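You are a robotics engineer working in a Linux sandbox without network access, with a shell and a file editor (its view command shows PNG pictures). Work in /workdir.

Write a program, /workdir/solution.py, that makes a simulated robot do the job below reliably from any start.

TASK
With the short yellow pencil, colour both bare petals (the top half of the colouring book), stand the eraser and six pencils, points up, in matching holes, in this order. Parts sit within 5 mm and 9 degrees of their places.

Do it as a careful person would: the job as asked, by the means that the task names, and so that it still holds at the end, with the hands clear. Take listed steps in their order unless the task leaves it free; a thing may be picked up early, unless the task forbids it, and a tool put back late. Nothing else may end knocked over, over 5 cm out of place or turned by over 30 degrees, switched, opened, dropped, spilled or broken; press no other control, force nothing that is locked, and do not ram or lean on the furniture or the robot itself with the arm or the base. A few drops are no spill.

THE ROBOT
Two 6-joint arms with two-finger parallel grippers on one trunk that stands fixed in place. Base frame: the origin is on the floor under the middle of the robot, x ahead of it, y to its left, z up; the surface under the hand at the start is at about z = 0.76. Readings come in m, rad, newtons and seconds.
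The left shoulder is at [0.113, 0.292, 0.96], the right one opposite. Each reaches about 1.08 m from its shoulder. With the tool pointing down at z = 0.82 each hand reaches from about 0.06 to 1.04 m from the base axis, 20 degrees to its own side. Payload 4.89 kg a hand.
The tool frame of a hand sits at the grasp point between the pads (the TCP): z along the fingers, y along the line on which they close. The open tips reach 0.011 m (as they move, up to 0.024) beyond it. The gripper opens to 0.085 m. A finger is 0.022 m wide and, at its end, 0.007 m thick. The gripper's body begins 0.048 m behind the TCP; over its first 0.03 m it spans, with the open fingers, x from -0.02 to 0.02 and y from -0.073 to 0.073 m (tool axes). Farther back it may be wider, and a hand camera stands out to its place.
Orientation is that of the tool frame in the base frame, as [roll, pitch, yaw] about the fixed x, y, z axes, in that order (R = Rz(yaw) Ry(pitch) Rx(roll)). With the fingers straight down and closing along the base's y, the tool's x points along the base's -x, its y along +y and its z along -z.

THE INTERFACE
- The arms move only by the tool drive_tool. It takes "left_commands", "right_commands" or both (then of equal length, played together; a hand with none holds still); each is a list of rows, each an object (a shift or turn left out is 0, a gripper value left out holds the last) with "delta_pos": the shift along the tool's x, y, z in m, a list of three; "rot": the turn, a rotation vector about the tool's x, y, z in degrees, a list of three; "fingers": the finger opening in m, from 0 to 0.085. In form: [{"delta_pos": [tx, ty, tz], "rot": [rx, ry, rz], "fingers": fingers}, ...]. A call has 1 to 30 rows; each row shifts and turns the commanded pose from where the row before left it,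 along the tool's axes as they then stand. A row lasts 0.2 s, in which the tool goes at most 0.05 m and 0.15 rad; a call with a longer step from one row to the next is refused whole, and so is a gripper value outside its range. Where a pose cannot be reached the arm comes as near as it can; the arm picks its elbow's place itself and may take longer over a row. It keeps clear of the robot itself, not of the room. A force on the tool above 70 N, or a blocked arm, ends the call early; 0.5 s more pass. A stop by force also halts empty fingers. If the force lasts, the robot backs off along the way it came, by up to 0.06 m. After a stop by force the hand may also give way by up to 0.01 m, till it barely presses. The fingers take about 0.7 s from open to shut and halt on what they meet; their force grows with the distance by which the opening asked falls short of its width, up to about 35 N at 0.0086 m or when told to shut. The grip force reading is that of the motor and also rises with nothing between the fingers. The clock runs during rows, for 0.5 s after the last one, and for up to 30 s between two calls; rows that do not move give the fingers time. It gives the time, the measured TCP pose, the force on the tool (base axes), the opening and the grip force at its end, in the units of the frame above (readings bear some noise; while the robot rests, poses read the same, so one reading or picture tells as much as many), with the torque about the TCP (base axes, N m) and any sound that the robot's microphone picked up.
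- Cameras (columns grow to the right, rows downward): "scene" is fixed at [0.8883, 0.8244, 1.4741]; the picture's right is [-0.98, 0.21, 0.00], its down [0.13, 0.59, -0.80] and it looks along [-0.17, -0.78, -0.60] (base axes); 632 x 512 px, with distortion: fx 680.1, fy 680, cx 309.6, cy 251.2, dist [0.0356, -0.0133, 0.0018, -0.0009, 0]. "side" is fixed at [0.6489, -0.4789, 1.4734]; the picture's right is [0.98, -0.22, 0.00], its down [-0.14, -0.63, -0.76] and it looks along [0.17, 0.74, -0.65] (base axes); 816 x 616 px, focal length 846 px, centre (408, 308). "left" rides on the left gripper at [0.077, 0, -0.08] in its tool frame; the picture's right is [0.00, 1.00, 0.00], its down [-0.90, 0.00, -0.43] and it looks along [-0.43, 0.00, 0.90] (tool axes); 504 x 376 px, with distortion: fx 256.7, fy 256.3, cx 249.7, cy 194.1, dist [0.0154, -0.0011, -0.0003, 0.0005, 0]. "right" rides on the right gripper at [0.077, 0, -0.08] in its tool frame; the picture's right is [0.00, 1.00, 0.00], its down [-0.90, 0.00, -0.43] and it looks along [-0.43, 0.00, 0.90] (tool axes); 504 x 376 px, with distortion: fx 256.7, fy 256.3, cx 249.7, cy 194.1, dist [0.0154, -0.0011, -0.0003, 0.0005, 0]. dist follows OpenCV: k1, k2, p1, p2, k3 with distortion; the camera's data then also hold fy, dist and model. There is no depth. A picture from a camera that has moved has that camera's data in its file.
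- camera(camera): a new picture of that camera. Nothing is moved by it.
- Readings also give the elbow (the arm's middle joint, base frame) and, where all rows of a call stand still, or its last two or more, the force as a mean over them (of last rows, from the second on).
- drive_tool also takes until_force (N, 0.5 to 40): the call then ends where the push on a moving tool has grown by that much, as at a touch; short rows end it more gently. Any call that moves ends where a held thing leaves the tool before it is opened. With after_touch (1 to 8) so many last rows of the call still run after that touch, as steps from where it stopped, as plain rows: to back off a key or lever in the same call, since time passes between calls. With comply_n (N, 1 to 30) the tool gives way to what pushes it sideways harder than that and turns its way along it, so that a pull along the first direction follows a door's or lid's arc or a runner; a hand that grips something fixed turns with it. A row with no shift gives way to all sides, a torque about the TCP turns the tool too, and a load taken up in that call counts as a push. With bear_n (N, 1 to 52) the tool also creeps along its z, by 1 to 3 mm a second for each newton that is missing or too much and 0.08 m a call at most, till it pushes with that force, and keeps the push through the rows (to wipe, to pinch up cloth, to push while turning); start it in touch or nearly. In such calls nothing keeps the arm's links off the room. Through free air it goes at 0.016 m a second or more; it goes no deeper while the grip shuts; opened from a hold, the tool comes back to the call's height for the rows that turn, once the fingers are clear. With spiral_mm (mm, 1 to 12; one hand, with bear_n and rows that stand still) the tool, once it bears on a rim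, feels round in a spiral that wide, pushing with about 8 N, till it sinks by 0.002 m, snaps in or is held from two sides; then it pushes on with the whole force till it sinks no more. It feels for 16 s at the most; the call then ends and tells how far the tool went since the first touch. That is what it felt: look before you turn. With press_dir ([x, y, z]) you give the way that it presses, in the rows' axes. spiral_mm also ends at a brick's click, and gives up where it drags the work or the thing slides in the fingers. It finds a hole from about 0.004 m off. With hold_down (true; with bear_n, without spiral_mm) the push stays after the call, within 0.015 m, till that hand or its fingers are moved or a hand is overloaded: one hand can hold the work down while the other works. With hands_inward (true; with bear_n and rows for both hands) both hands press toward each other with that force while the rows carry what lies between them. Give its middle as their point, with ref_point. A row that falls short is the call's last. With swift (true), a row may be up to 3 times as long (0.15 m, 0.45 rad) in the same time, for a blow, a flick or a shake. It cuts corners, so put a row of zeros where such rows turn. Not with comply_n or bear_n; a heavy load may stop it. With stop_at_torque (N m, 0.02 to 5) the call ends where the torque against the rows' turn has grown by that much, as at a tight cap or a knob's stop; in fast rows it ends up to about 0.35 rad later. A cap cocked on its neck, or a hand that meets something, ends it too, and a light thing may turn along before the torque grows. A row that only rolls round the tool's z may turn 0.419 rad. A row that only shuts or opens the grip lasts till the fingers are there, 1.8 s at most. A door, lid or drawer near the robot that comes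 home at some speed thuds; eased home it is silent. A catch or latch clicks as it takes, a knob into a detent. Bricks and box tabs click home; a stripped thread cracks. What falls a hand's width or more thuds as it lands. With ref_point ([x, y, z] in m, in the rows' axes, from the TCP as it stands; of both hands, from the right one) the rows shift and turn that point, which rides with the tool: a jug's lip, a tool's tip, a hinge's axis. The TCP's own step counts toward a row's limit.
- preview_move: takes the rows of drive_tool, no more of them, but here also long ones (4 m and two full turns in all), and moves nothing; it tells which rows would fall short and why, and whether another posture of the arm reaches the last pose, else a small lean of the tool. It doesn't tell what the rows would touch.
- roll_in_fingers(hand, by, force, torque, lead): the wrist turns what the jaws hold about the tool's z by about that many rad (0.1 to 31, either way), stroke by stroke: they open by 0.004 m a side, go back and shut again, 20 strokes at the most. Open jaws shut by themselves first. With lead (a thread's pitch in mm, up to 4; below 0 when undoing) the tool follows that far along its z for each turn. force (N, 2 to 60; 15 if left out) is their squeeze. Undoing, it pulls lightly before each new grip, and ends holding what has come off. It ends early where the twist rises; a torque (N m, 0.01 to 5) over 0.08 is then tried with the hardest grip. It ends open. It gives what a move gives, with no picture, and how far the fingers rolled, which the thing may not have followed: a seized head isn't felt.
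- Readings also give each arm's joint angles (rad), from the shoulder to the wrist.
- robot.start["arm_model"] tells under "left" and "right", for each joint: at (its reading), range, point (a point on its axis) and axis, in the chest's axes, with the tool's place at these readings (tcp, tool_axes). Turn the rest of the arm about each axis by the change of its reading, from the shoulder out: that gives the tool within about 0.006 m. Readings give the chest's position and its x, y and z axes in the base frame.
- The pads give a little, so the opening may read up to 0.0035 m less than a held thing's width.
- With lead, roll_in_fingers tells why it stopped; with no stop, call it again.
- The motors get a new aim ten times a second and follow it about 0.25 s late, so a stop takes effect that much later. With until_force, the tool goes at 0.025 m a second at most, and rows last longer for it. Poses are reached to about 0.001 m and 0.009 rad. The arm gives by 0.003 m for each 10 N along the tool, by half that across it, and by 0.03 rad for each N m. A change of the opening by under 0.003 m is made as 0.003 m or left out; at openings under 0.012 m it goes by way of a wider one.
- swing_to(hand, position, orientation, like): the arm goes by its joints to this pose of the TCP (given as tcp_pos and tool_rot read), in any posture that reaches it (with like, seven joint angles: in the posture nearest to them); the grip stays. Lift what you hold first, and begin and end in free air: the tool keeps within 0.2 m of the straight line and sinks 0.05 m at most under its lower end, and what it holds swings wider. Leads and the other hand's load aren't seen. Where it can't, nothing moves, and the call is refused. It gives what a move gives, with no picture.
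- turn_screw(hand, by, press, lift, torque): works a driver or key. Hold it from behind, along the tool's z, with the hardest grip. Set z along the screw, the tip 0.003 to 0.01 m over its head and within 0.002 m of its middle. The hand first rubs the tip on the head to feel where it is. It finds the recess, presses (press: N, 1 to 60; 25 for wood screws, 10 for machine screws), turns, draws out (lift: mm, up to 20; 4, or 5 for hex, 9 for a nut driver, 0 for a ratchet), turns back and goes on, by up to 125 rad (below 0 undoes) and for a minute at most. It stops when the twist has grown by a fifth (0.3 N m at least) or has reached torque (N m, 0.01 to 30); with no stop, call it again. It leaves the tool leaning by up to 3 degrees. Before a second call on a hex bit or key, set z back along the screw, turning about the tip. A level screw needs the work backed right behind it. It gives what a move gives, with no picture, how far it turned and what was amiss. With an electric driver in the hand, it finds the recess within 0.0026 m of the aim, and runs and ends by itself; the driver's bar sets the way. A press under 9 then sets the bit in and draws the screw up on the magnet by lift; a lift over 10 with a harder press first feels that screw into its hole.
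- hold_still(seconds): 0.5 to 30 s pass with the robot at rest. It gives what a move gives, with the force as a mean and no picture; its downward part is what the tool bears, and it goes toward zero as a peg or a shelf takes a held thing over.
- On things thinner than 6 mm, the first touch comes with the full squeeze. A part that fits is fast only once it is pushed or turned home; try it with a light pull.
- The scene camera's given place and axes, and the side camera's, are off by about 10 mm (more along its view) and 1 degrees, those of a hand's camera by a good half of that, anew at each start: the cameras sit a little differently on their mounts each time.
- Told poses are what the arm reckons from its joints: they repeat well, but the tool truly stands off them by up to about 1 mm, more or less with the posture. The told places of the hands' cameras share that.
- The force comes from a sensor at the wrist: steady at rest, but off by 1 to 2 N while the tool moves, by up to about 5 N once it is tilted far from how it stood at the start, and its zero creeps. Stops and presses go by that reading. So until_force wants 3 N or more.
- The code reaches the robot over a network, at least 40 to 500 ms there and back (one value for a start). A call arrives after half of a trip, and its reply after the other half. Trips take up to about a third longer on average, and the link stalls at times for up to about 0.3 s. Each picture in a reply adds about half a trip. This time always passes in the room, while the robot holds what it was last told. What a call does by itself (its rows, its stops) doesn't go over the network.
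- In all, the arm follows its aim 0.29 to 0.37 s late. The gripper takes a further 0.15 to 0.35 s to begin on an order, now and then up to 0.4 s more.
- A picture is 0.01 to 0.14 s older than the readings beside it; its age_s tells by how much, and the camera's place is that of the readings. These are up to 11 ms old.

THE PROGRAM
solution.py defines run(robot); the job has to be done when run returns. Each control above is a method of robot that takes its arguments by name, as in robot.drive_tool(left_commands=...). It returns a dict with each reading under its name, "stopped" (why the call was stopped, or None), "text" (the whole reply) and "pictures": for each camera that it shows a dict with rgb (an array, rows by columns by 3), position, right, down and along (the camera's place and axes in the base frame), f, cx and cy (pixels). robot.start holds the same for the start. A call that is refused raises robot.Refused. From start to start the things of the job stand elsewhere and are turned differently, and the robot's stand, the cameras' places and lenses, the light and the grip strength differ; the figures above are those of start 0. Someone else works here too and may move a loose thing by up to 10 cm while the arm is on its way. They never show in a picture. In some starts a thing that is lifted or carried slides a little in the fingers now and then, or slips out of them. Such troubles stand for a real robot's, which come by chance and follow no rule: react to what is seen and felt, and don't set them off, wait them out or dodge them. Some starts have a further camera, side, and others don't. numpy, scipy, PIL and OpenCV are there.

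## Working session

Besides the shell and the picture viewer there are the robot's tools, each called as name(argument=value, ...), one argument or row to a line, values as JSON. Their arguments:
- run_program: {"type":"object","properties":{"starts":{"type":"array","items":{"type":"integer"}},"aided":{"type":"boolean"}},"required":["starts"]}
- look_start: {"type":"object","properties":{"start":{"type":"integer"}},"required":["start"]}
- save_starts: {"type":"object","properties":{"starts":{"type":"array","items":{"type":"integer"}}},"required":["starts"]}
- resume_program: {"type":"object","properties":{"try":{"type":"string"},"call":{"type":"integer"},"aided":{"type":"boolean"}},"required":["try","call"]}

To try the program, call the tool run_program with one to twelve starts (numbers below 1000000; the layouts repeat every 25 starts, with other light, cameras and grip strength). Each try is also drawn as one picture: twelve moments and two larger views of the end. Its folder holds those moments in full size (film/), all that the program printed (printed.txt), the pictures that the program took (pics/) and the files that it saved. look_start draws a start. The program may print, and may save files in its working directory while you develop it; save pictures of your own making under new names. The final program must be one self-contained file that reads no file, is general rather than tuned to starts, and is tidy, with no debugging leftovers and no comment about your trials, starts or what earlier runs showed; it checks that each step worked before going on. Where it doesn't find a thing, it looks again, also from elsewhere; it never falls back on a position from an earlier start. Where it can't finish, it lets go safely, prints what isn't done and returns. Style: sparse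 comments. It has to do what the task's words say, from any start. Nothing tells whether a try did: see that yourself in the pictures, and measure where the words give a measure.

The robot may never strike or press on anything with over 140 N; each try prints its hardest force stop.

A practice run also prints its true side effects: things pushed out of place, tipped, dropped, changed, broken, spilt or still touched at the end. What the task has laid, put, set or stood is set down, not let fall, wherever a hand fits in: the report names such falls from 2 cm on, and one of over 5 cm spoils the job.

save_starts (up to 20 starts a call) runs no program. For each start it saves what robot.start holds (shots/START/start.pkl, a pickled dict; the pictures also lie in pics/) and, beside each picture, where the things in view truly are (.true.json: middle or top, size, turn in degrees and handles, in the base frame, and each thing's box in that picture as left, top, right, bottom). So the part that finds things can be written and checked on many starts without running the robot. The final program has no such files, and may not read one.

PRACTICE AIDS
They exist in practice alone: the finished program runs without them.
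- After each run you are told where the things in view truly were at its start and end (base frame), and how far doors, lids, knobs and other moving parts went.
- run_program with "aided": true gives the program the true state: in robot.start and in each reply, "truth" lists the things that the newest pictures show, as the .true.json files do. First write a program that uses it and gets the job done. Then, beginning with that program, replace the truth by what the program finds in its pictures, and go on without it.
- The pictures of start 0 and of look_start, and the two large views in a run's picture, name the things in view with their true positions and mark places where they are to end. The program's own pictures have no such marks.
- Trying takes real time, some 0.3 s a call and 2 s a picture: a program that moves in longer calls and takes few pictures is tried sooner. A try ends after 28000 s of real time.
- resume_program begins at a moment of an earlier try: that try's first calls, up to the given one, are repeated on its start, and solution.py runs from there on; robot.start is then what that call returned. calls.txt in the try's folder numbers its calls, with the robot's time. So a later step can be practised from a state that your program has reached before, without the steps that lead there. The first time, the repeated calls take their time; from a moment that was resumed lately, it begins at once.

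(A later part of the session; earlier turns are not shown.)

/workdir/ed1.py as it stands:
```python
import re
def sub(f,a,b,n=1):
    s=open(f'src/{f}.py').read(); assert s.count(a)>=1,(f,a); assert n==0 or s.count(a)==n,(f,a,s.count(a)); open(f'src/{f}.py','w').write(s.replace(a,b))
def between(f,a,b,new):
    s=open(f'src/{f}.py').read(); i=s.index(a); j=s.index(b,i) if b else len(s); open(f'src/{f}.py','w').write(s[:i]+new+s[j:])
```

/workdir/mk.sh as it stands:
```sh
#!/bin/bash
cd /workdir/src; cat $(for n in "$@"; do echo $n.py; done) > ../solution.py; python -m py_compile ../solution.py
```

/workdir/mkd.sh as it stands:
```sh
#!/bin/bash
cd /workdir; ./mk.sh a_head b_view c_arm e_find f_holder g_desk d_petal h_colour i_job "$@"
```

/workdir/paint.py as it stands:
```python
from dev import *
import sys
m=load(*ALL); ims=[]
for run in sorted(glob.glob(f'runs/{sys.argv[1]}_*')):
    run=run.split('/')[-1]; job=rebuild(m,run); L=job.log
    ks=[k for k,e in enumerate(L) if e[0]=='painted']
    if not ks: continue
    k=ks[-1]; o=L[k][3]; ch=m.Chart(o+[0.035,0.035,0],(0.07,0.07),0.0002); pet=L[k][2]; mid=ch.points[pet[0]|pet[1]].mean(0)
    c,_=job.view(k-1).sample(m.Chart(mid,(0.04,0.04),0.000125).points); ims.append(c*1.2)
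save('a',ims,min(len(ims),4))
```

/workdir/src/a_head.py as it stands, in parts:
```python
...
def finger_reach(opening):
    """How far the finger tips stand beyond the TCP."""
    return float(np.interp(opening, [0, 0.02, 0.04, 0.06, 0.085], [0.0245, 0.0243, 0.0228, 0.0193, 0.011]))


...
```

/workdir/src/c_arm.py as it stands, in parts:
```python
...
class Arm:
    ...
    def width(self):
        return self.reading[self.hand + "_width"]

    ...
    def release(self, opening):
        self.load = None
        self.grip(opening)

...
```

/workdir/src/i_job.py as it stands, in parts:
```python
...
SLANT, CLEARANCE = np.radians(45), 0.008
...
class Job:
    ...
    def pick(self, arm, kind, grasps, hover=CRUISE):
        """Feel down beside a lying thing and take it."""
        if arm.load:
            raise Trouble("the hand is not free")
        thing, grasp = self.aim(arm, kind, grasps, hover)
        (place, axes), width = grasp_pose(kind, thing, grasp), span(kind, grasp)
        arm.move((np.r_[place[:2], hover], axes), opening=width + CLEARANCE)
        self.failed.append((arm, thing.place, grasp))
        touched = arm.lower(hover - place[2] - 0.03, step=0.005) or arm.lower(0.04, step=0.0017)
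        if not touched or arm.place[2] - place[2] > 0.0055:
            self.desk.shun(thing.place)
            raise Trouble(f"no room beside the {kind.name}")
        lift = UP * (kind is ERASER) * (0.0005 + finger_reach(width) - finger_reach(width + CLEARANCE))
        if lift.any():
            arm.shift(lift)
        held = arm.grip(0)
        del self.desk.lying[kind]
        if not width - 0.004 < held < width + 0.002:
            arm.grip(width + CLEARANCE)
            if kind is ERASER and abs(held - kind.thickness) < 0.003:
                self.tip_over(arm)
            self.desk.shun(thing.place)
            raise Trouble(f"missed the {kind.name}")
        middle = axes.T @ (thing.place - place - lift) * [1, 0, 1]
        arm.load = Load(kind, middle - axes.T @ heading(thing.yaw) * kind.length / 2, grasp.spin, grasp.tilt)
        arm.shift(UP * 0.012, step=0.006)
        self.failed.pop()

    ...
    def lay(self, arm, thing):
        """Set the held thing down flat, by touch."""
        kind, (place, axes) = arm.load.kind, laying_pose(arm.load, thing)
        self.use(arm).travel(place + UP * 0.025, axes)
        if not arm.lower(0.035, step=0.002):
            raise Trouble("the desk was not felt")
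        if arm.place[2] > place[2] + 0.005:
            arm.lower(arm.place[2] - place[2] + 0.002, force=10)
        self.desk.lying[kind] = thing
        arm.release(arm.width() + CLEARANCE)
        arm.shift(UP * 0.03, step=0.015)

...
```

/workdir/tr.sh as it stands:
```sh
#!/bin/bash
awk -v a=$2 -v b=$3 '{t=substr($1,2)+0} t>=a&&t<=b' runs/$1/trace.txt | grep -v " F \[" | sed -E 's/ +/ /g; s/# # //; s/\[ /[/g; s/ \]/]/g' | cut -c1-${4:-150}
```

resume_program(
  try="023_start56",
  call=163,
  aided=true,
)

```text
start 56: the program ran to its end; ended at 623 s after 192 calls; force stops 0; side effects: none; picture: runs/034_start56/film.png
truly, at the start (base frame, m): short yellow pencil middle [0.682, -0.059, 0.763], turned 137.0 degrees; top half of the colouring book middle [0.796, -0.231, 0.764], turned to -0.0 degrees (shut 0.0, open 178.0); white eraser middle [0.835, -0.032, 0.766], turned -75.0 degrees; short red pencil middle [0.801, 0.049, 0.763], turned 179.0 degrees; short green pencil middle [0.587, -0.145, 0.763], turned -115.0 degrees; short blue pencil middle [0.7, 0.063, 0.763], turned 143.0 degrees; short grey pencil middle [0.592, -0.056, 0.763], turned 150.0 degrees; worn orange pencil middle [0.753, -0.017, 0.763], turned -177.0 degrees; rubber stamp middle [0.71, 0.39, 0.798], turned -82.0 degrees; pencil tin lid middle [0.723, 0.19, 0.778], turned to -0.0 degrees (shut 0.0, open 112.0); blue pencil tin middle [0.725, 0.19, 0.768], turned -90.0 degrees; pearl hair pin middle [0.782, -0.361, 0.763], turned -90.0 degrees; red fabric rose middle [0.832, -0.389, 0.783], turned -90.0 degrees; colouring book middle [0.794, -0.214, 0.761], turned -90.0 degrees; sharpener switch middle [0.742, -0.572, 0.87], slid to 0.0 (shut 0.0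, open 0.016); white fabric blossom middle [0.792, -0.431, 0.769], turned -90.0 degrees
truly, at the end (base frame, m): short yellow pencil middle [0.571, -0.288, 0.763], turned 178.0 degrees; top half of the colouring book middle [0.797, -0.231, 0.764], turned to -0.0 degrees (shut 0.0, open 178.0); white eraser middle [0.912, -0.078, 0.801], turned -88.0 degrees; short red pencil middle [0.801, 0.049, 0.763], turned 179.0 degrees; short green pencil middle [0.587, -0.145, 0.763], turned -115.0 degrees; short blue pencil middle [0.7, 0.063, 0.763], turned 143.0 degrees; short grey pencil middle [0.592, -0.056, 0.763], turned 150.0 degrees; worn orange pencil middle [0.753, -0.017, 0.763], turned -177.0 degrees; sharpener switch middle [0.742, -0.572, 0.87], slid to 0.0 (shut 0.0, open 0.016); electric pencil sharpener middle [0.715, -0.58, 0.812], turned -90.0 degrees; shavings drawer middle [0.697, -0.58, 0.784], slid to 0.0 (shut 0.0, open 0.042); pearl hair pin middle [0.693, -0.452, 0.763], turned -20.0 degrees; rubber stamp middle [0.71, 0.39, 0.798], turned -82.0 degrees; pearl hair pin middle [0.782, -0.361, 0.763], turned -90.0 degrees
truly, parts that move: top half of the colouring book turns from 0 (shut) to 178 (open) degrees: -0 at the start, -0 to -0 on the way, -0 at the end; pencil tin lid turns from 0 (shut) to 112 (open) degrees: -0 at the start, -0 to -0 on the way, -0 at the end; sharpener switch slides from 0 (shut) to 16 (open) mm: 0 at the start, 0 to 0 on the way, 0 at the end; shavings drawer slides from 0 (shut) to 42 (open) mm: 0 at the start, 0 to 0 on the way, 0 at the end
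t409 PRINT <lambda>: no room beside the eraser
t422 PRINT <lambda>: no room beside the eraser
t435 PRINT <lambda>: no room beside the eraser
t486 PRINT pick: missed the eraser
eraser False ([0.492, 0.049, 0.766], 4.0, 0) ([0.493, 0.049, 0.766], 5.0, 0) Sighting(place=array([0.4904, 0.051 , 0.766 ]), yaw=np.float64(0.06871975511965989), score=1.2327337265014648)
t510 PRINT pick: missed the eraser
eraser False ([0.493, 0.049, 0.766], 5.0, 0) ([0.493, 0.049, 0.766], 5.0, 0) Sighting(place=array([0.4913, 0.0511, 0.766 ]), yaw=np.float64(0.08671975511965968), score=1.2202372550964355)
t534 PRINT pick: missed the eraser
eraser False ([0.493, 0.049, 0.766], 5.0, 0) ([0.493, 0.049, 0.766], 6.0, 0) Sighting(place=array([0.4905, 0.0507, 0.766 ]), yaw=np.float64(0.10071975511965992), score=1.2195188999176025)
```

```bash
cd /workdir; ./tr.sh 034_start56 470 535 130 | grep -E "grip|True at|best"
```

```text
t482 feel left [-0. -0. -0.04] 3.5000 0.0017 -> True at [0.4926 0.0497 0.7754] F[0.1 -0.4 1.3] w0.0705
t485 grip left 0 -> 0.0573 at [0.4924 0.0497 0.7797] F[-0.8 0.3 3.5] w0.0573
t486 grip left 0.0700 -> 0.0699 at [0.4923 0.0497 0.7784] F[0.4 -0.3 0.] w0.0699
t492 best_grasp left sleeve -> (7.4908,G(0.000,-90,20)) 
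t506 feel left [-0. -0. -0.04] 3.5000 0.0017 -> True at [0.4932 0.0457 0.7783] F[-0.6 -0.8 1.6] w0.0699
t509 grip left 0 -> 0.0573 at [0.4931 0.0458 0.7823] F[-0.7 -0.8 3.7] w0.0573
t510 grip left 0.0700 -> 0.0699 at [0.4933 0.0459 0.7814] F[-0.2 -0.9 0.8] w0.0699
t516 best_grasp left sleeve -> (10.6437,G(0.000,-90,35)) 
t530 feel left [-0. -0. -0.04] 3.5000 0.0017 -> True at [0.4917 0.0516 0.7788] F[-0.3 -1.4 1.5] w0.0705
t533 grip left 0 -> 0.0573 at [0.4917 0.0519 0.7826] F[-1.1 -1.5 4.2] w0.0573
t534 grip left 0.0700 -> 0.0699 at [0.4915 0.0519 0.7817] F[-1.1 -1.4 1.2] w0.0699
```

```bash
cd /workdir; python - <<'E'
from ed1 import *
sub('i_job','if not width - 0.004 < held < width + 0.002:','if not 0.88 * width - 0.003 < held < width + 0.002:')
sub('i_job','(0.0005 + finger_reach(width) - ','(0.0005 + finger_reach(0.9 * width) - ')
sub('i_job','arm.release(arm.width() + CLEARANCE)','arm.release(arm.width() + 0.011)')
E
./mkd.sh z_debug
```

```text
(no output)
```

run_program(
  starts=[79,84,56,100,101,102,103,105],
)

```text
start 79: the program ran to its end; ended at 1052 s after 654 calls; force stops 0; side effects: none; picture: runs/035_start79/film.png
truly, at the start (base frame, m): short yellow pencil middle [0.872, 0.096, 0.767], turned -162.0 degrees; top half of the colouring book middle [0.896, -0.031, 0.764], turned to -0.0 degrees (shut 0.0, open 178.0); white eraser middle [0.921, 0.166, 0.766], turned -49.0 degrees; short red pencil middle [0.704, 0.264, 0.763], turned 55.0 degrees; short green pencil middle [0.684, 0.083, 0.763], turned 94.0 degrees; short blue pencil middle [0.81, 0.196, 0.763], turned 5.0 degrees; short grey pencil middle [0.81, 0.226, 0.763], turned -2.0 degrees; worn orange pencil middle [0.766, 0.109, 0.763], turned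 0.0 degrees; rubber stamp middle [0.81, 0.59, 0.798], turned -82.0 degrees; pencil tin lid middle [0.823, 0.39, 0.778], turned to -0.0 degrees (shut 0.0, open 112.0); blue pencil tin middle [0.825, 0.39, 0.768], turned -90.0 degrees; pearl hair pin middle [0.793, -0.252, 0.763], turned -20.0 degrees; pearl hair pin middle [0.882, -0.161, 0.763], turned -90.0 degrees; colouring book middle [0.894, -0.014, 0.761], turned -90.0 degrees; sharpener switch middle [0.842, -0.372, 0.87], slid to 0.0 (shut 0.0, open 0.016)
truly, at the end (base frame, m): short yellow pencil middle [1.012, 0.246, 0.814], turned -125.0 degrees; top half of the colouring book middle [0.896, -0.032, 0.764], turned to -0.0 degrees (shut 0.0, open 178.0); white eraser middle [1.013, 0.124, 0.801], turned -70.0 degrees; short red pencil middle [1.012, 0.226, 0.814], turned 81.0 degrees; short green pencil middle [1.012, 0.207, 0.814], turned 77.0 degrees; short blue pencil middle [1.012, 0.186, 0.814], turned 59.0 degrees; short grey pencil middle [1.012, 0.167, 0.814], turned 103.0 degrees; worn orange pencil middle [1.012, 0.146, 0.808], turned 172.0 degrees; rubber stamp middle [0.81, 0.59, 0.798], turned -82.0 degrees
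truly, parts that move: top half of the colouring book turns from 0 (shut) to 178 (open) degrees: -0 at the start, -0 to -0 on the way, -0 at the end; pencil tin lid turns from 0 (shut) to 112 (open) degrees: -0 at the start, -0 to -0 on the way, -0 at the end; sharpener switch slides from 0 (shut) to 16 (open) mm: 0 at the start, 0 to 0 on the way, 0 at the end; shavings drawer slides from 0 (shut) to 42 (open) mm: 0 at the start, 0 to 0 on the way, 0 at the end; ink pad lid turns from 0 (shut) to 112 (open) degrees: -0 at the start, -0 to -0 on the way, -0 at the end
t481 PRINT stow: missed the eraser
t1052 PRINT Done.

start 84: the program ran to its end; ended at 1128 s after 645 calls; force stops 0; side effects: none; picture: runs/035_start84/film.png
truly, at the start (base frame, m): short yellow pencil middle [0.793, -0.041, 0.768], turned 4.0 degrees; top half of the colouring book middle [0.896, -0.081, 0.764], turned to -0.0 degrees (shut 0.0, open 178.0); white eraser middle [0.876, 0.117, 0.766], turned -149.0 degrees; short red pencil middle [0.72, 0.138, 0.763], turned -63.0 degrees; short green pencil middle [0.729, 0.256, 0.763], turned 101.0 degrees; short blue pencil middle [0.743, 0.008, 0.765], turned 33.0 degrees; short grey pencil middle [0.871, 0.202, 0.763], turned -6.0 degrees; worn orange pencil middle [0.823, 0.063, 0.763], turned 0.0 degrees; pencil tin lid middle [0.823, 0.34, 0.778], turned to -0.0 degrees (shut 0.0, open 112.0); blue pencil tin middle [0.825, 0.34, 0.768], turned -90.0 degrees; rubber stamp middle [0.81, 0.54, 0.798], turned -82.0 degrees; pearl hair pin middle [0.793, -0.302, 0.763], turned -20.0 degrees; pearl hair pin middle [0.882, -0.211, 0.763], turned -90.0 degrees; sharpener switch middle [0.842, -0.422, 0.87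], slid to 0.0 (shut 0.0, open 0.016); pencil shaving middle [0.976, 0.265, 0.767], turned 120.0 degrees; pencil shaving middle [0.985, 0.284, 0.767], turned 50.0 degrees
truly, at the end (base frame, m): short yellow pencil middle [1.012, 0.195, 0.814], turned -65.0 degrees; top half of the colouring book middle [0.898, -0.081, 0.764], turned to -0.0 degrees (shut 0.0, open 178.0); white eraser middle [1.012, 0.072, 0.801], turned -93.0 degrees; short red pencil middle [1.012, 0.175, 0.814], turned 61.0 degrees; short green pencil middle [1.012, 0.156, 0.814], turned 146.0 degrees; short blue pencil middle [1.012, 0.136, 0.814], turned 45.0 degrees; short grey pencil middle [1.012, 0.115, 0.814], turned 99.0 degrees; worn orange pencil middle [1.012, 0.095, 0.808], turned 137.0 degrees; rubber stamp middle [0.81, 0.54, 0.798], turned -82.0 degrees; shavings drawer middle [0.797, -0.43, 0.784], slid to 0.0 (shut 0.0, open 0.042); electric pencil sharpener middle [0.815, -0.43, 0.812], turned -90.0 degrees; sharpener switch middle [0.842, -0.422, 0.87], slid to 0.0 (shut 0.0, open 0.016)
truly, parts that move: top half of the colouring book turns from 0 (shut) to 178 (open) degrees: -0 at the start, -0 to -0 on the way, -0 at the end; pencil tin lid turns from 0 (shut) to 112 (open) degrees: -0 at the start, -0 to -0 on the way, -0 at the end; sharpener switch slides from 0 (shut) to 16 (open) mm: 0 at the start, 0 to 0 on the way, 0 at the end; shavings drawer slides from 0 (shut) to 42 (open) mm: 0 at the start, 0 to 0 on the way, 0 at the end; ink pad lid turns from 0 (shut) to 112 (open) degrees: -0 at the start, -0 to -0 on the way, -0 at the end
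t191 PRINT colour: the yellow pencil slipped from the fingers
t739 PRINT stow: the grey pencil was not there
t1128 PRINT Done.

start 56: the program ran to its end; ended at 1218 s after 770 calls; force stops 0; side effects: none; picture: runs/035_start56/film.png
truly, at the start (base frame, m): short yellow pencil middle [0.682, -0.059, 0.763], turned 137.0 degrees; top half of the colouring book middle [0.796, -0.231, 0.764], turned to -0.0 degrees (shut 0.0, open 178.0); white eraser middle [0.835, -0.032, 0.766], turned -75.0 degrees; short red pencil middle [0.801, 0.049, 0.763], turned 179.0 degrees; short green pencil middle [0.587, -0.145, 0.763], turned -115.0 degrees; short blue pencil middle [0.7, 0.063, 0.763], turned 143.0 degrees; short grey pencil middle [0.592, -0.056, 0.763], turned 150.0 degrees; worn orange pencil middle [0.753, -0.017, 0.763], turned -177.0 degrees; rubber stamp middle [0.71, 0.39, 0.798], turned -82.0 degrees; pencil tin lid middle [0.723, 0.19, 0.778], turned to -0.0 degrees (shut 0.0, open 112.0); blue pencil tin middle [0.725, 0.19, 0.768], turned -90.0 degrees; pearl hair pin middle [0.782, -0.361, 0.763], turned -90.0 degrees; red fabric rose middle [0.832, -0.389, 0.783], turned -90.0 degrees; colouring book middle [0.794, -0.214, 0.761], turned -90.0 degrees; sharpener switch middle [0.742, -0.572, 0.87], slid to 0.0 (shut 0.0, open 0.016); white fabric blossom middle [0.792, -0.431, 0.769], turned -90.0 degrees
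truly, at the end (base frame, m): short yellow pencil middle [0.912, 0.047, 0.814], turned 152.0 degrees; top half of the colouring book middle [0.796, -0.231, 0.764], turned to -0.0 degrees (shut 0.0, open 178.0); white eraser middle [0.911, -0.076, 0.801], turned -103.0 degrees; short red pencil middle [0.912, 0.026, 0.814], turned 104.0 degrees; short green pencil middle [0.912, 0.007, 0.814], turned -121.0 degrees; short blue pencil middle [0.911, -0.013, 0.814], turned 84.0 degrees; short grey pencil middle [0.912, -0.033, 0.814], turned 73.0 degrees; worn orange pencil middle [0.912, -0.053, 0.808], turned -175.0 degrees; sharpener switch middle [0.742, -0.572, 0.87], slid to 0.0 (shut 0.0, open 0.016); electric pencil sharpener middle [0.715, -0.58, 0.812], turned -90.0 degrees; shavings drawer middle [0.697, -0.58, 0.784], slid to 0.0 (shut 0.0, open 0.042); pearl hair pin middle [0.693, -0.452, 0.763], turned -20.0 degrees; rubber stamp middle [0.71, 0.39, 0.798], turned -82.0 degrees; pearl hair pin middle [0.782, -0.361, 0.763], turned -90.0 degrees
truly, parts that move: top half of the colouring book turns from 0 (shut) to 178 (open) degrees: -0 at the start, -0 to -0 on the way, -0 at the end; pencil tin lid turns from 0 (shut) to 112 (open) degrees: -0 at the start, -0 to -0 on the way, -0 at the end; sharpener switch slides from 0 (shut) to 16 (open) mm: 0 at the start, 0 to 0 on the way, 0 at the end; shavings drawer slides from 0 (shut) to 42 (open) mm: 0 at the start, 0 to 0 on the way, 0 at the end; ink pad lid turns from 0 (shut) to 112 (open) degrees: -0 at the start, -0 to -0 on the way, -0 at the end
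t833 PRINT stow: the green pencil slipped from the fingers
t838 PRINT stow: the green pencil was not there
t842 PRINT stow: the green pencil was not there
t848 PRINT stow: the green pencil was not there
t863 PRINT stow: the green pencil was not there
t869 PRINT stow: the green pencil was not there
t883 PRINT stow: the green pencil was not there
t889 PRINT stow: the green pencil was not there
t903 PRINT stow: the green pencil was not there
t910 PRINT stow: the green pencil was not there
t924 PRINT stow: the green pencil was not there
t930 PRINT stow: the green pencil was not there
t1218 PRINT Done.

start 100: the program ran to its end; ended at 1424 s after 718 calls; force stops 0; side effects: none; picture: runs/035_start100/film.png
truly, at the start (base frame, m): short yellow pencil middle [0.868, 0.254, 0.763], turned 178.0 degrees; top half of the colouring book middle [0.896, -0.031, 0.764], turned to -0.0 degrees (shut 0.0, open 178.0); white eraser middle [0.926, 0.187, 0.766], turned -119.0 degrees; short red pencil middle [0.775, 0.155, 0.763], turned -15.0 degrees; short green pencil middle [0.906, 0.133, 0.763], turned -179.0 degrees; short blue pencil middle [0.835, 0.212, 0.763], turned -6.0 degrees; short grey pencil middle [0.665, 0.207, 0.763], turned -112.0 degrees; worn orange pencil middle [0.733, 0.116, 0.763], turned 4.0 degrees; pencil tin lid middle [0.823, 0.39, 0.778], turned to -0.0 degrees (shut 0.0, open 112.0); blue pencil tin middle [0.825, 0.39, 0.768], turned -90.0 degrees; rubber stamp middle [0.81, 0.59, 0.798], turned -82.0 degrees; pearl hair pin middle [0.793, -0.252, 0.763], turned -20.0 degrees; pearl hair pin middle [0.882, -0.161, 0.763], turned -90.0 degrees; colouring book middle [0.894, -0.014, 0.761], turned -90.0 degrees
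truly, at the end (base frame, m): short yellow pencil middle [1.012, 0.246, 0.814], turned -119.0 degrees; top half of the colouring book middle [0.897, -0.032, 0.764], turned to -0.0 degrees (shut 0.0, open 178.0); white eraser middle [1.014, 0.123, 0.801], turned -68.0 degrees; short red pencil middle [1.013, 0.225, 0.814], turned 29.0 degrees; short green pencil middle [1.013, 0.206, 0.814], turned 82.0 degrees; short blue pencil middle [1.013, 0.186, 0.814], turned 37.0 degrees; short grey pencil middle [1.013, 0.165, 0.814], turned 81.0 degrees; worn orange pencil middle [1.014, 0.146, 0.808], turned 177.0 degrees; rubber stamp middle [0.81, 0.59, 0.798], turned -82.0 degrees
truly, parts that move: top half of the colouring book turns from 0 (shut) to 178 (open) degrees: -0 at the start, -0 to -0 on the way, -0 at the end; pencil tin lid turns from 0 (shut) to 112 (open) degrees: -0 at the start, -0 to -0 on the way, -0 at the end; sharpener switch slides from 0 (shut) to 16 (open) mm: 0 at the start, 0 to 0 on the way, 0 at the end; shavings drawer slides from 0 (shut) to 42 (open) mm: 0 at the start, 0 to 0 on the way, 0 at the end; ink pad lid turns from 0 (shut) to 112 (open) degrees: -0 at the start, -0 to -0 on the way, -0 at the end
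t232 PRINT colour: the pencil has shifted in the fingers
t1424 PRINT Done.

start 101: the program ran to its end; ended at 1115 s after 673 calls; force stops 0; side effects: none; picture: runs/035_start101/film.png
truly, at the start (base frame, m): short yellow pencil middle [0.612, -0.134, 0.763], turned 122.0 degrees; top half of the colouring book middle [0.796, -0.231, 0.764], turned to -0.0 degrees (shut 0.0, open 178.0); white eraser middle [0.609, 0.13, 0.766], turned 142.0 degrees; short red pencil middle [0.718, 0.032, 0.763], turned -16.0 degrees; short green pencil middle [0.844, -0.029, 0.763], turned -120.0 degrees; short blue pencil middle [0.784, 0.04, 0.763], turned -89.0 degrees; short grey pencil middle [0.604, -0.003, 0.763], turned 100.0 degrees; worn orange pencil middle [0.78, -0.083, 0.765], turned -58.0 degrees; pencil tin lid middle [0.723, 0.19, 0.778], turned to -0.0 degrees (shut 0.0, open 112.0); blue pencil tin middle [0.725, 0.19, 0.768], turned -90.0 degrees; rubber stamp middle [0.71, 0.39, 0.798], turned -82.0 degrees; pencil shaving middle [0.876, 0.115, 0.767], turned 120.0 degrees; pencil shaving middle [0.885, 0.134, 0.767], turned 50.0 degrees; white dish middle [0.89, 0.12, 0.774], turned -90.0 degrees; pearl hair pin middle [0.782, -0.361, 0.763], turned -90.0 degrees; colouring book middle [0.794, -0.214, 0.761], turned -90.0 degrees
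truly, at the end (base frame, m): short yellow pencil middle [0.912, 0.046, 0.814], turned 56.0 degrees; top half of the colouring book middle [0.797, -0.233, 0.764], turned to -0.0 degrees (shut 0.0, open 178.0); white eraser middle [0.912, -0.077, 0.801], turned -100.0 degrees; short red pencil middle [0.911, 0.026, 0.814], turned 86.0 degrees; short green pencil middle [0.911, 0.006, 0.814], turned 80.0 degrees; short blue pencil middle [0.912, -0.015, 0.814], turned 93.0 degrees; short grey pencil middle [0.912, -0.034, 0.814], turned 85.0 degrees; worn orange pencil middle [0.912, -0.054, 0.808], turned 149.0 degrees; sharpener switch middle [0.742, -0.572, 0.87], slid to 0.0 (shut 0.0, open 0.016); electric pencil sharpener middle [0.715, -0.58, 0.812], turned -90.0 degrees; shavings drawer middle [0.697, -0.58, 0.784], slid to 0.0 (shut 0.0, open 0.042); pearl hair pin middle [0.693, -0.452, 0.763], turned -20.0 degrees; rubber stamp middle [0.71, 0.39, 0.798], turned -82.0 degrees; pearl hair pin middle [0.782, -0.361, 0.763], turned -90.0 degrees
truly, parts that move: top half of the colouring book turns from 0 (shut) to 178 (open) degrees: -0 at the start, -0 to -0 on the way, -0 at the end; pencil tin lid turns from 0 (shut) to 112 (open) degrees: -0 at the start, -0 to -0 on the way, -0 at the end; sharpener switch slides from 0 (shut) to 16 (open) mm: 0 at the start, 0 to 0 on the way, 0 at the end; shavings drawer slides from 0 (shut) to 42 (open) mm: 0 at the start, 0 to 0 on the way, 0 at the end; ink pad lid turns from 0 (shut) to 112 (open) degrees: -0 at the start, -0 to -0 on the way, -0 at the end
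t1115 PRINT Done.

start 102: the program ran to its end; ended at 1124 s after 647 calls; force stops 0; side effects: none; picture: runs/035_start102/film.png
truly, at the start (base frame, m): short yellow pencil middle [0.88, 0.009, 0.768], turned 85.0 degrees; top half of the colouring book middle [0.896, -0.031, 0.764], turned to -0.0 degrees (shut 0.0, open 178.0); white eraser middle [0.705, 0.156, 0.766], turned -61.0 degrees; short red pencil middle [0.694, 0.285, 0.763], turned 93.0 degrees; short green pencil middle [0.901, 0.154, 0.763], turned -163.0 degrees; short blue pencil middle [0.819, 0.209, 0.763], turned 11.0 degrees; short grey pencil middle [0.71, 0.004, 0.763], turned 86.0 degrees; worn orange pencil middle [0.843, 0.105, 0.763], turned 17.0 degrees; pearl hair pin middle [0.793, -0.252, 0.763], turned -20.0 degrees; pencil tin lid middle [0.823, 0.39, 0.778], turned to -0.0 degrees (shut 0.0, open 112.0)
truly, at the end (base frame, m): short yellow pencil middle [1.012, 0.246, 0.814], turned 56.0 degrees; top half of the colouring book middle [0.896, -0.031, 0.764], turned to -0.0 degrees (shut 0.0, open 178.0); white eraser middle [1.013, 0.123, 0.801], turned -61.0 degrees; short red pencil middle [1.012, 0.226, 0.814], turned 84.0 degrees; short green pencil middle [1.012, 0.207, 0.814], turned 80.0 degrees; short blue pencil middle [1.012, 0.186, 0.814], turned 91.0 degrees; short grey pencil middle [1.012, 0.166, 0.814], turned 85.0 degrees; worn orange pencil middle [1.012, 0.147, 0.808], turned 151.0 degrees; rubber stamp middle [0.81, 0.59, 0.798], turned -82.0 degrees
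truly, parts that move: top half of the colouring book turns from 0 (shut) to 178 (open) degrees: -0 at the start, -0 to -0 on the way, -0 at the end; pencil tin lid turns from 0 (shut) to 112 (open) degrees: -0 at the start, -0 to -0 on the way, -0 at the end; sharpener switch slides from 0 (shut) to 16 (open) mm: 0 at the start, 0 to 0 on the way, 0 at the end; shavings drawer slides from 0 (shut) to 42 (open) mm: 0 at the start, 0 to 0 on the way, 0 at the end; ink pad lid turns from 0 (shut) to 112 (open) degrees: -0 at the start, -0 to -0 on the way, -0 at the end
t1124 PRINT Done.

start 103: the program ran to its end; ended at 1121 s after 615 calls; force stops 0; side effects: none; picture: runs/035_start103/film.png
truly, at the start (base frame, m): short yellow pencil middle [0.843, 0.011, 0.763], turned -93.0 degrees; top half of the colouring book middle [0.796, -0.181, 0.764], turned to -0.0 degrees (shut 0.0, open 178.0); white eraser middle [0.797, 0.11, 0.766], turned -120.0 degrees; short red pencil middle [0.706, 0.079, 0.763], turned 180.0 degrees; short green pencil middle [0.733, 0.007, 0.763], turned -148.0 degrees; short blue pencil middle [0.603, -0.097, 0.763], turned 151.0 degrees; short grey pencil middle [0.694, 0.114, 0.763], turned 1.0 degrees; worn orange pencil middle [0.548, 0.027, 0.763], turned -80.0 degrees; pencil tin lid middle [0.723, 0.24, 0.778], turned to -0.0 degrees (shut 0.0, open 112.0); blue pencil tin middle [0.725, 0.24, 0.768], turned -90.0 degrees; colouring book middle [0.794, -0.163, 0.761], turned -90.0 degrees; pearl hair pin middle [0.782, -0.31, 0.763], turned -90.0 degrees; pearl hair pin middle [0.693, -0.402, 0.763], turned -20.0 degrees; rubber stamp middle [0.71, 0.44, 0.798], turned -82.0 degrees; red fabric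 rose middle [0.832, -0.339, 0.783], turned -90.0 degrees
truly, at the end (base frame, m): short yellow pencil middle [0.912, 0.096, 0.814], turned -128.0 degrees; top half of the colouring book middle [0.796, -0.182, 0.764], turned to -0.0 degrees (shut 0.0, open 178.0); white eraser middle [0.913, -0.027, 0.801], turned -64.0 degrees; short red pencil middle [0.912, 0.076, 0.814], turned 84.0 degrees; short green pencil middle [0.912, 0.056, 0.814], turned 97.0 degrees; short blue pencil middle [0.912, 0.036, 0.814], turned 49.0 degrees; short grey pencil middle [0.912, 0.016, 0.814], turned 53.0 degrees; worn orange pencil middle [0.912, -0.003, 0.808], turned 153.0 degrees; sharpener switch middle [0.742, -0.522, 0.87], slid to 0.0 (shut 0.0, open 0.016); electric pencil sharpener middle [0.715, -0.53, 0.812], turned -90.0 degrees; shavings drawer middle [0.697, -0.53, 0.784], slid to 0.0 (shut 0.0, open 0.042); rubber stamp middle [0.71, 0.44, 0.798], turned -82.0 degrees
truly, parts that move: top half of the colouring book turns from 0 (shut) to 178 (open) degrees: -0 at the start, -0 to -0 on the way, -0 at the end; pencil tin lid turns from 0 (shut) to 112 (open) degrees: -0 at the start, -0 to -0 on the way, -0 at the end; shavings drawer slides from 0 (shut) to 42 (open) mm: 0 at the start, 0 to 0 on the way, 0 at the end; ink pad lid turns from 0 (shut) to 112 (open) degrees: -0 at the start, -0 to -0 on the way, -0 at the end; sharpener switch slides from 0 (shut) to 16 (open) mm: 0 at the start, 0 to 0 on the way, 0 at the end
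t1121 PRINT Done.

start 105: the program ran to its end; ended at 1029 s after 603 calls; force stops 0; side effects: none; picture: runs/035_start105/film.png
truly, at the start (base frame, m): short yellow pencil middle [0.675, -0.051, 0.763], turned -75.0 degrees; top half of the colouring book middle [0.846, -0.081, 0.764], turned to -0.0 degrees (shut 0.0, open 178.0); white eraser middle [0.67, 0.105, 0.766], turned -95.0 degrees; short red pencil middle [0.75, 0.121, 0.763], turned -7.0 degrees; short green pencil middle [0.869, 0.103, 0.763], turned 150.0 degrees; short blue pencil middle [0.787, 0.186, 0.763], turned -173.0 degrees; short grey pencil middle [0.678, 0.2, 0.763], turned 152.0 degrees; worn orange pencil middle [0.749, 0.071, 0.763], turned 6.0 degrees; pencil tin lid middle [0.773, 0.34, 0.778], turned to -0.0 degrees (shut 0.0, open 112.0); blue pencil tin middle [0.775, 0.34, 0.768], turned -90.0 degrees; pearl hair pin middle [0.743, -0.302, 0.763], turned -20.0 degrees; rubber stamp middle [0.76, 0.54, 0.798], turned -82.0 degrees; pearl hair pin middle [0.832, -0.211, 0.763], turned -90.0 degrees; colouring book middle [0.844, -0.064, 0.761], turned -90.0 degrees; sharpener switch middle [0.792, -0.422, 0.87], slid to 0.0 (shut 0.0, open 0.016); white fabric blossom middle [0.842, -0.281, 0.769], turned -90.0 degrees
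truly, at the end (base frame, m): short yellow pencil middle [0.962, 0.195, 0.814], turned -65.0 degrees; top half of the colouring book middle [0.846, -0.081, 0.764], turned to -0.0 degrees (shut 0.0, open 178.0); white eraser middle [0.963, 0.073, 0.801], turned -60.0 degrees; short red pencil middle [0.962, 0.176, 0.814], turned 73.0 degrees; short green pencil middle [0.962, 0.156, 0.814], turned 72.0 degrees; short blue pencil middle [0.962, 0.136, 0.814], turned 72.0 degrees; short grey pencil middle [0.963, 0.116, 0.814], turned 89.0 degrees; worn orange pencil middle [0.963, 0.096, 0.808], turned 126.0 degrees; rubber stamp middle [0.76, 0.54, 0.798], turned -82.0 degrees; shavings drawer middle [0.747, -0.43, 0.784], slid to 0.0 (shut 0.0, open 0.042); electric pencil sharpener middle [0.765, -0.43, 0.812], turned -90.0 degrees; sharpener switch middle [0.792, -0.422, 0.87], slid to 0.0 (shut 0.0, open 0.016); pearl hair pin middle [0.743, -0.302, 0.763], turned -20.0 degrees; pencil tin lid middle [0.773, 0.34, 0.778], turned to -0.0 degrees (shut 0.0, open 112.0)
truly, parts that move: top half of the colouring book turns from 0 (shut) to 178 (open) degrees: -0 at the start, -0 to -0 on the way, -0 at the end; pencil tin lid turns from 0 (shut) to 112 (open) degrees: -0 at the start, -0 to -0 on the way, -0 at the end; sharpener switch slides from 0 (shut) to 16 (open) mm: 0 at the start, 0 to 0 on the way, 0 at the end; shavings drawer slides from 0 (shut) to 42 (open) mm: 0 at the start, 0 to 0 on the way, 0 at the end; ink pad lid turns from 0 (shut) to 112 (open) degrees: -0 at the start, -0 to -0 on the way, -0 at the end
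t1029 PRINT Done.
```

```bash
cd /workdir; python paint.py 035; for s in 79 84 56 100 101 102 103 105; do echo -n "$s: "; grep -E " gaps " runs/035_start$s/trace.txt | sed -E 's/.*gaps (\[[^]]*\]).*/\1/' | tr -d ' \n'; echo; done; ./tr.sh 035_start56 825 872 150 | grep -v "best_grasp\|> pick"; grep -n "> insert" runs/035_start56/trace.txt | cut -c1-60
```

```text
79: [1.0,1.0][0.834,1.0][0.824,0.229][0.226,0.211][0.006,0.175][0.006,0.0]
84: [1.0,1.0][0.801,1.0][0.797,0.102][0.03,0.095][0.024,0.0]
56: [1.0,1.0][0.81,1.0][0.812,0.285][0.068,0.309][0.084,0.007][0.001,0.001]
100: [1.0,1.0][1.0,1.0][0.908,1.0][0.906,0.723][0.078,0.729][0.08,0.029][0.0,0.039]
101: [1.0,1.0][0.901,1.0][0.899,0.595][0.223,0.606][0.235,0.011][0.056,0.011][0.0,0.005]
102: [1.0,1.0][0.773,1.0][0.76,0.29][0.135,0.274][0.134,0.001][0.061,0.025][0.033,0.007]
103: [1.0,1.0][0.815,1.0][0.805,0.192][0.07,0.192][0.06,0.006][0.001,0.006]
105: [1.0,1.0][0.787,1.0][0.789,0.207][0.019,0.182][0.024,0.033]
t827 feel left [-0. -0. -0.025] 3 0.0010 -> True at [0.4909 0.0654 0.8306] F[1.5 -2.5 1.3] w0.0081 butt [0.5047 0.049 0.7591]
t828 grip left 0.0190 -> 0.0195 at [0.4909 0.0654 0.8305] F[1.2 -2.5 1.1] w0.0195
t832 grip left 0 -> 0.0069 at [0.5029 0.066 0.8332] F[-0.2 -2.4 1.6] w0.0069
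t832 > insert green
t833 STOP 3 stopped in row 3 (left hand): the held thing left the tool; the comman at [0.5024 0.0657 0.9487] F[0. -1.7 1.4] w0.0000
t833 PRINT stow: the green pencil slipped from the fingers
t836 spot green [0.0892 -0.0738 -0.2434] -> True ([0.5206 0.0341 0.7635],-0.8148,0.8015)
t836 spot green [0.1074 -0.1054 -0.2399] -> True ([0.5208 0.034 0.7635],-0.8168,0.8158)
t836 choose_stage green -> [0.5044 0.0485 0.76] 
t838 spot green [0.0559 -0.0579 -0.2107] -> False ([0.5208 0.034 0.7635],-0.8168,0.8158)
t838 PRINT stow: the green pencil was not there
t839 spot green [0.0876 -0.0757 -0.2438] -> True ([0.5097 0.0464 0.7635],-0.7090,0.4741)
t839 spot green [0.0766 -0.0634 -0.2438] -> True ([0.5101 0.0464 0.7635],-0.7170,0.4823)
t839 choose_stage green -> [0.5044 0.0485 0.76] 
t839 > upend green -0.8707
t842 spot green [-0.0161 0.0157 -0.1961] -> False ([0.5101 0.0464 0.7635],-0.7170,0.4823)
t842 PRINT stow: the green pencil was not there
t846 spot green [0.0868 -0.075 -0.2433] -> True ([0.5144 0.0425 0.7635],-0.7190,0.6060)
t846 spot green [0.0911 -0.0789 -0.2433] -> True ([0.5145 0.0426 0.7635],-0.7200,0.6162)
t846 choose_stage green -> [0.5044 0.0485 0.76] 
t846 > upend green -0.8707
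t848 spot green [-0.0166 0.016 -0.1956] -> False ([0.5145 0.0426 0.7635],-0.7200,0.6162)
t848 PRINT stow: the green pencil was not there
t852 spot green [0.0874 -0.0747 -0.2436] -> True ([0.5121 0.0442 0.7635],-0.7150,0.5377)
t852 spot green [0.0851 -0.0731 -0.2436] -> True ([0.5122 0.0441 0.7635],-0.7140,0.5458)
t852 > drag green
t856 grip left 0 -> 0.0000 at [0.5085 0.0474 0.9003] F[1. -0.1 -0.8] w0.0000
t858 feel left [-0. -0. -0.0857] 3.5000 0.0050 -> True at [0.5087 0.0475 0.8709] F[1. 0. 1.3] w0.0000
t860 spot green [0.0875 -0.0757 -0.244] -> True ([0.5134 0.0437 0.7635],-0.7090,0.5784)
t860 spot green [0.0886 -0.0761 -0.244] -> True ([0.5134 0.0435 0.7635],-0.7050,0.5871)
t860 choose_stage green -> [0.5044 0.0485 0.76] 
t860 > upend green -0.8707
t863 spot green [-0.0164 0.016 -0.1959] -> False ([0.5134 0.0435 0.7635],-0.7050,0.5871)
t863 PRINT stow: the green pencil was not there
t866 spot green [0.0879 -0.0753 -0.2441] -> True ([0.5129 0.0439 0.7635],-0.7130,0.5669)
t866 spot green [0.0875 -0.0749 -0.2441] -> True ([0.513 0.0438 0.7635],-0.7130,0.5784)
t866 choose_stage green -> [0.5044 0.0485 0.76] 
t866 > upend green -0.8707
t869 spot green [-0.0161 0.0159 -0.196] -> False ([0.513 0.0438 0.7635],-0.7130,0.5784)
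t869 PRINT stow: the green pencil was not there
t872 spot green [0.0878 -0.0759 -0.2433] -> True ([0.5137 0.0438 0.7635],-0.7210,0.5833)
t872 spot green [0.0884 -0.076 -0.2433] -> True ([0.5134 0.0438 0.7635],-0.7140,0.5934)
t872 > drag green
322:t496 > insert sleeve
359:t594 > insert orange
390:t674 > insert grey
423:t757 > insert blue
454:t832 > insert green
591:t994 > insert red
625:t1081 > insert yellow
676:t1188 > insert green
```

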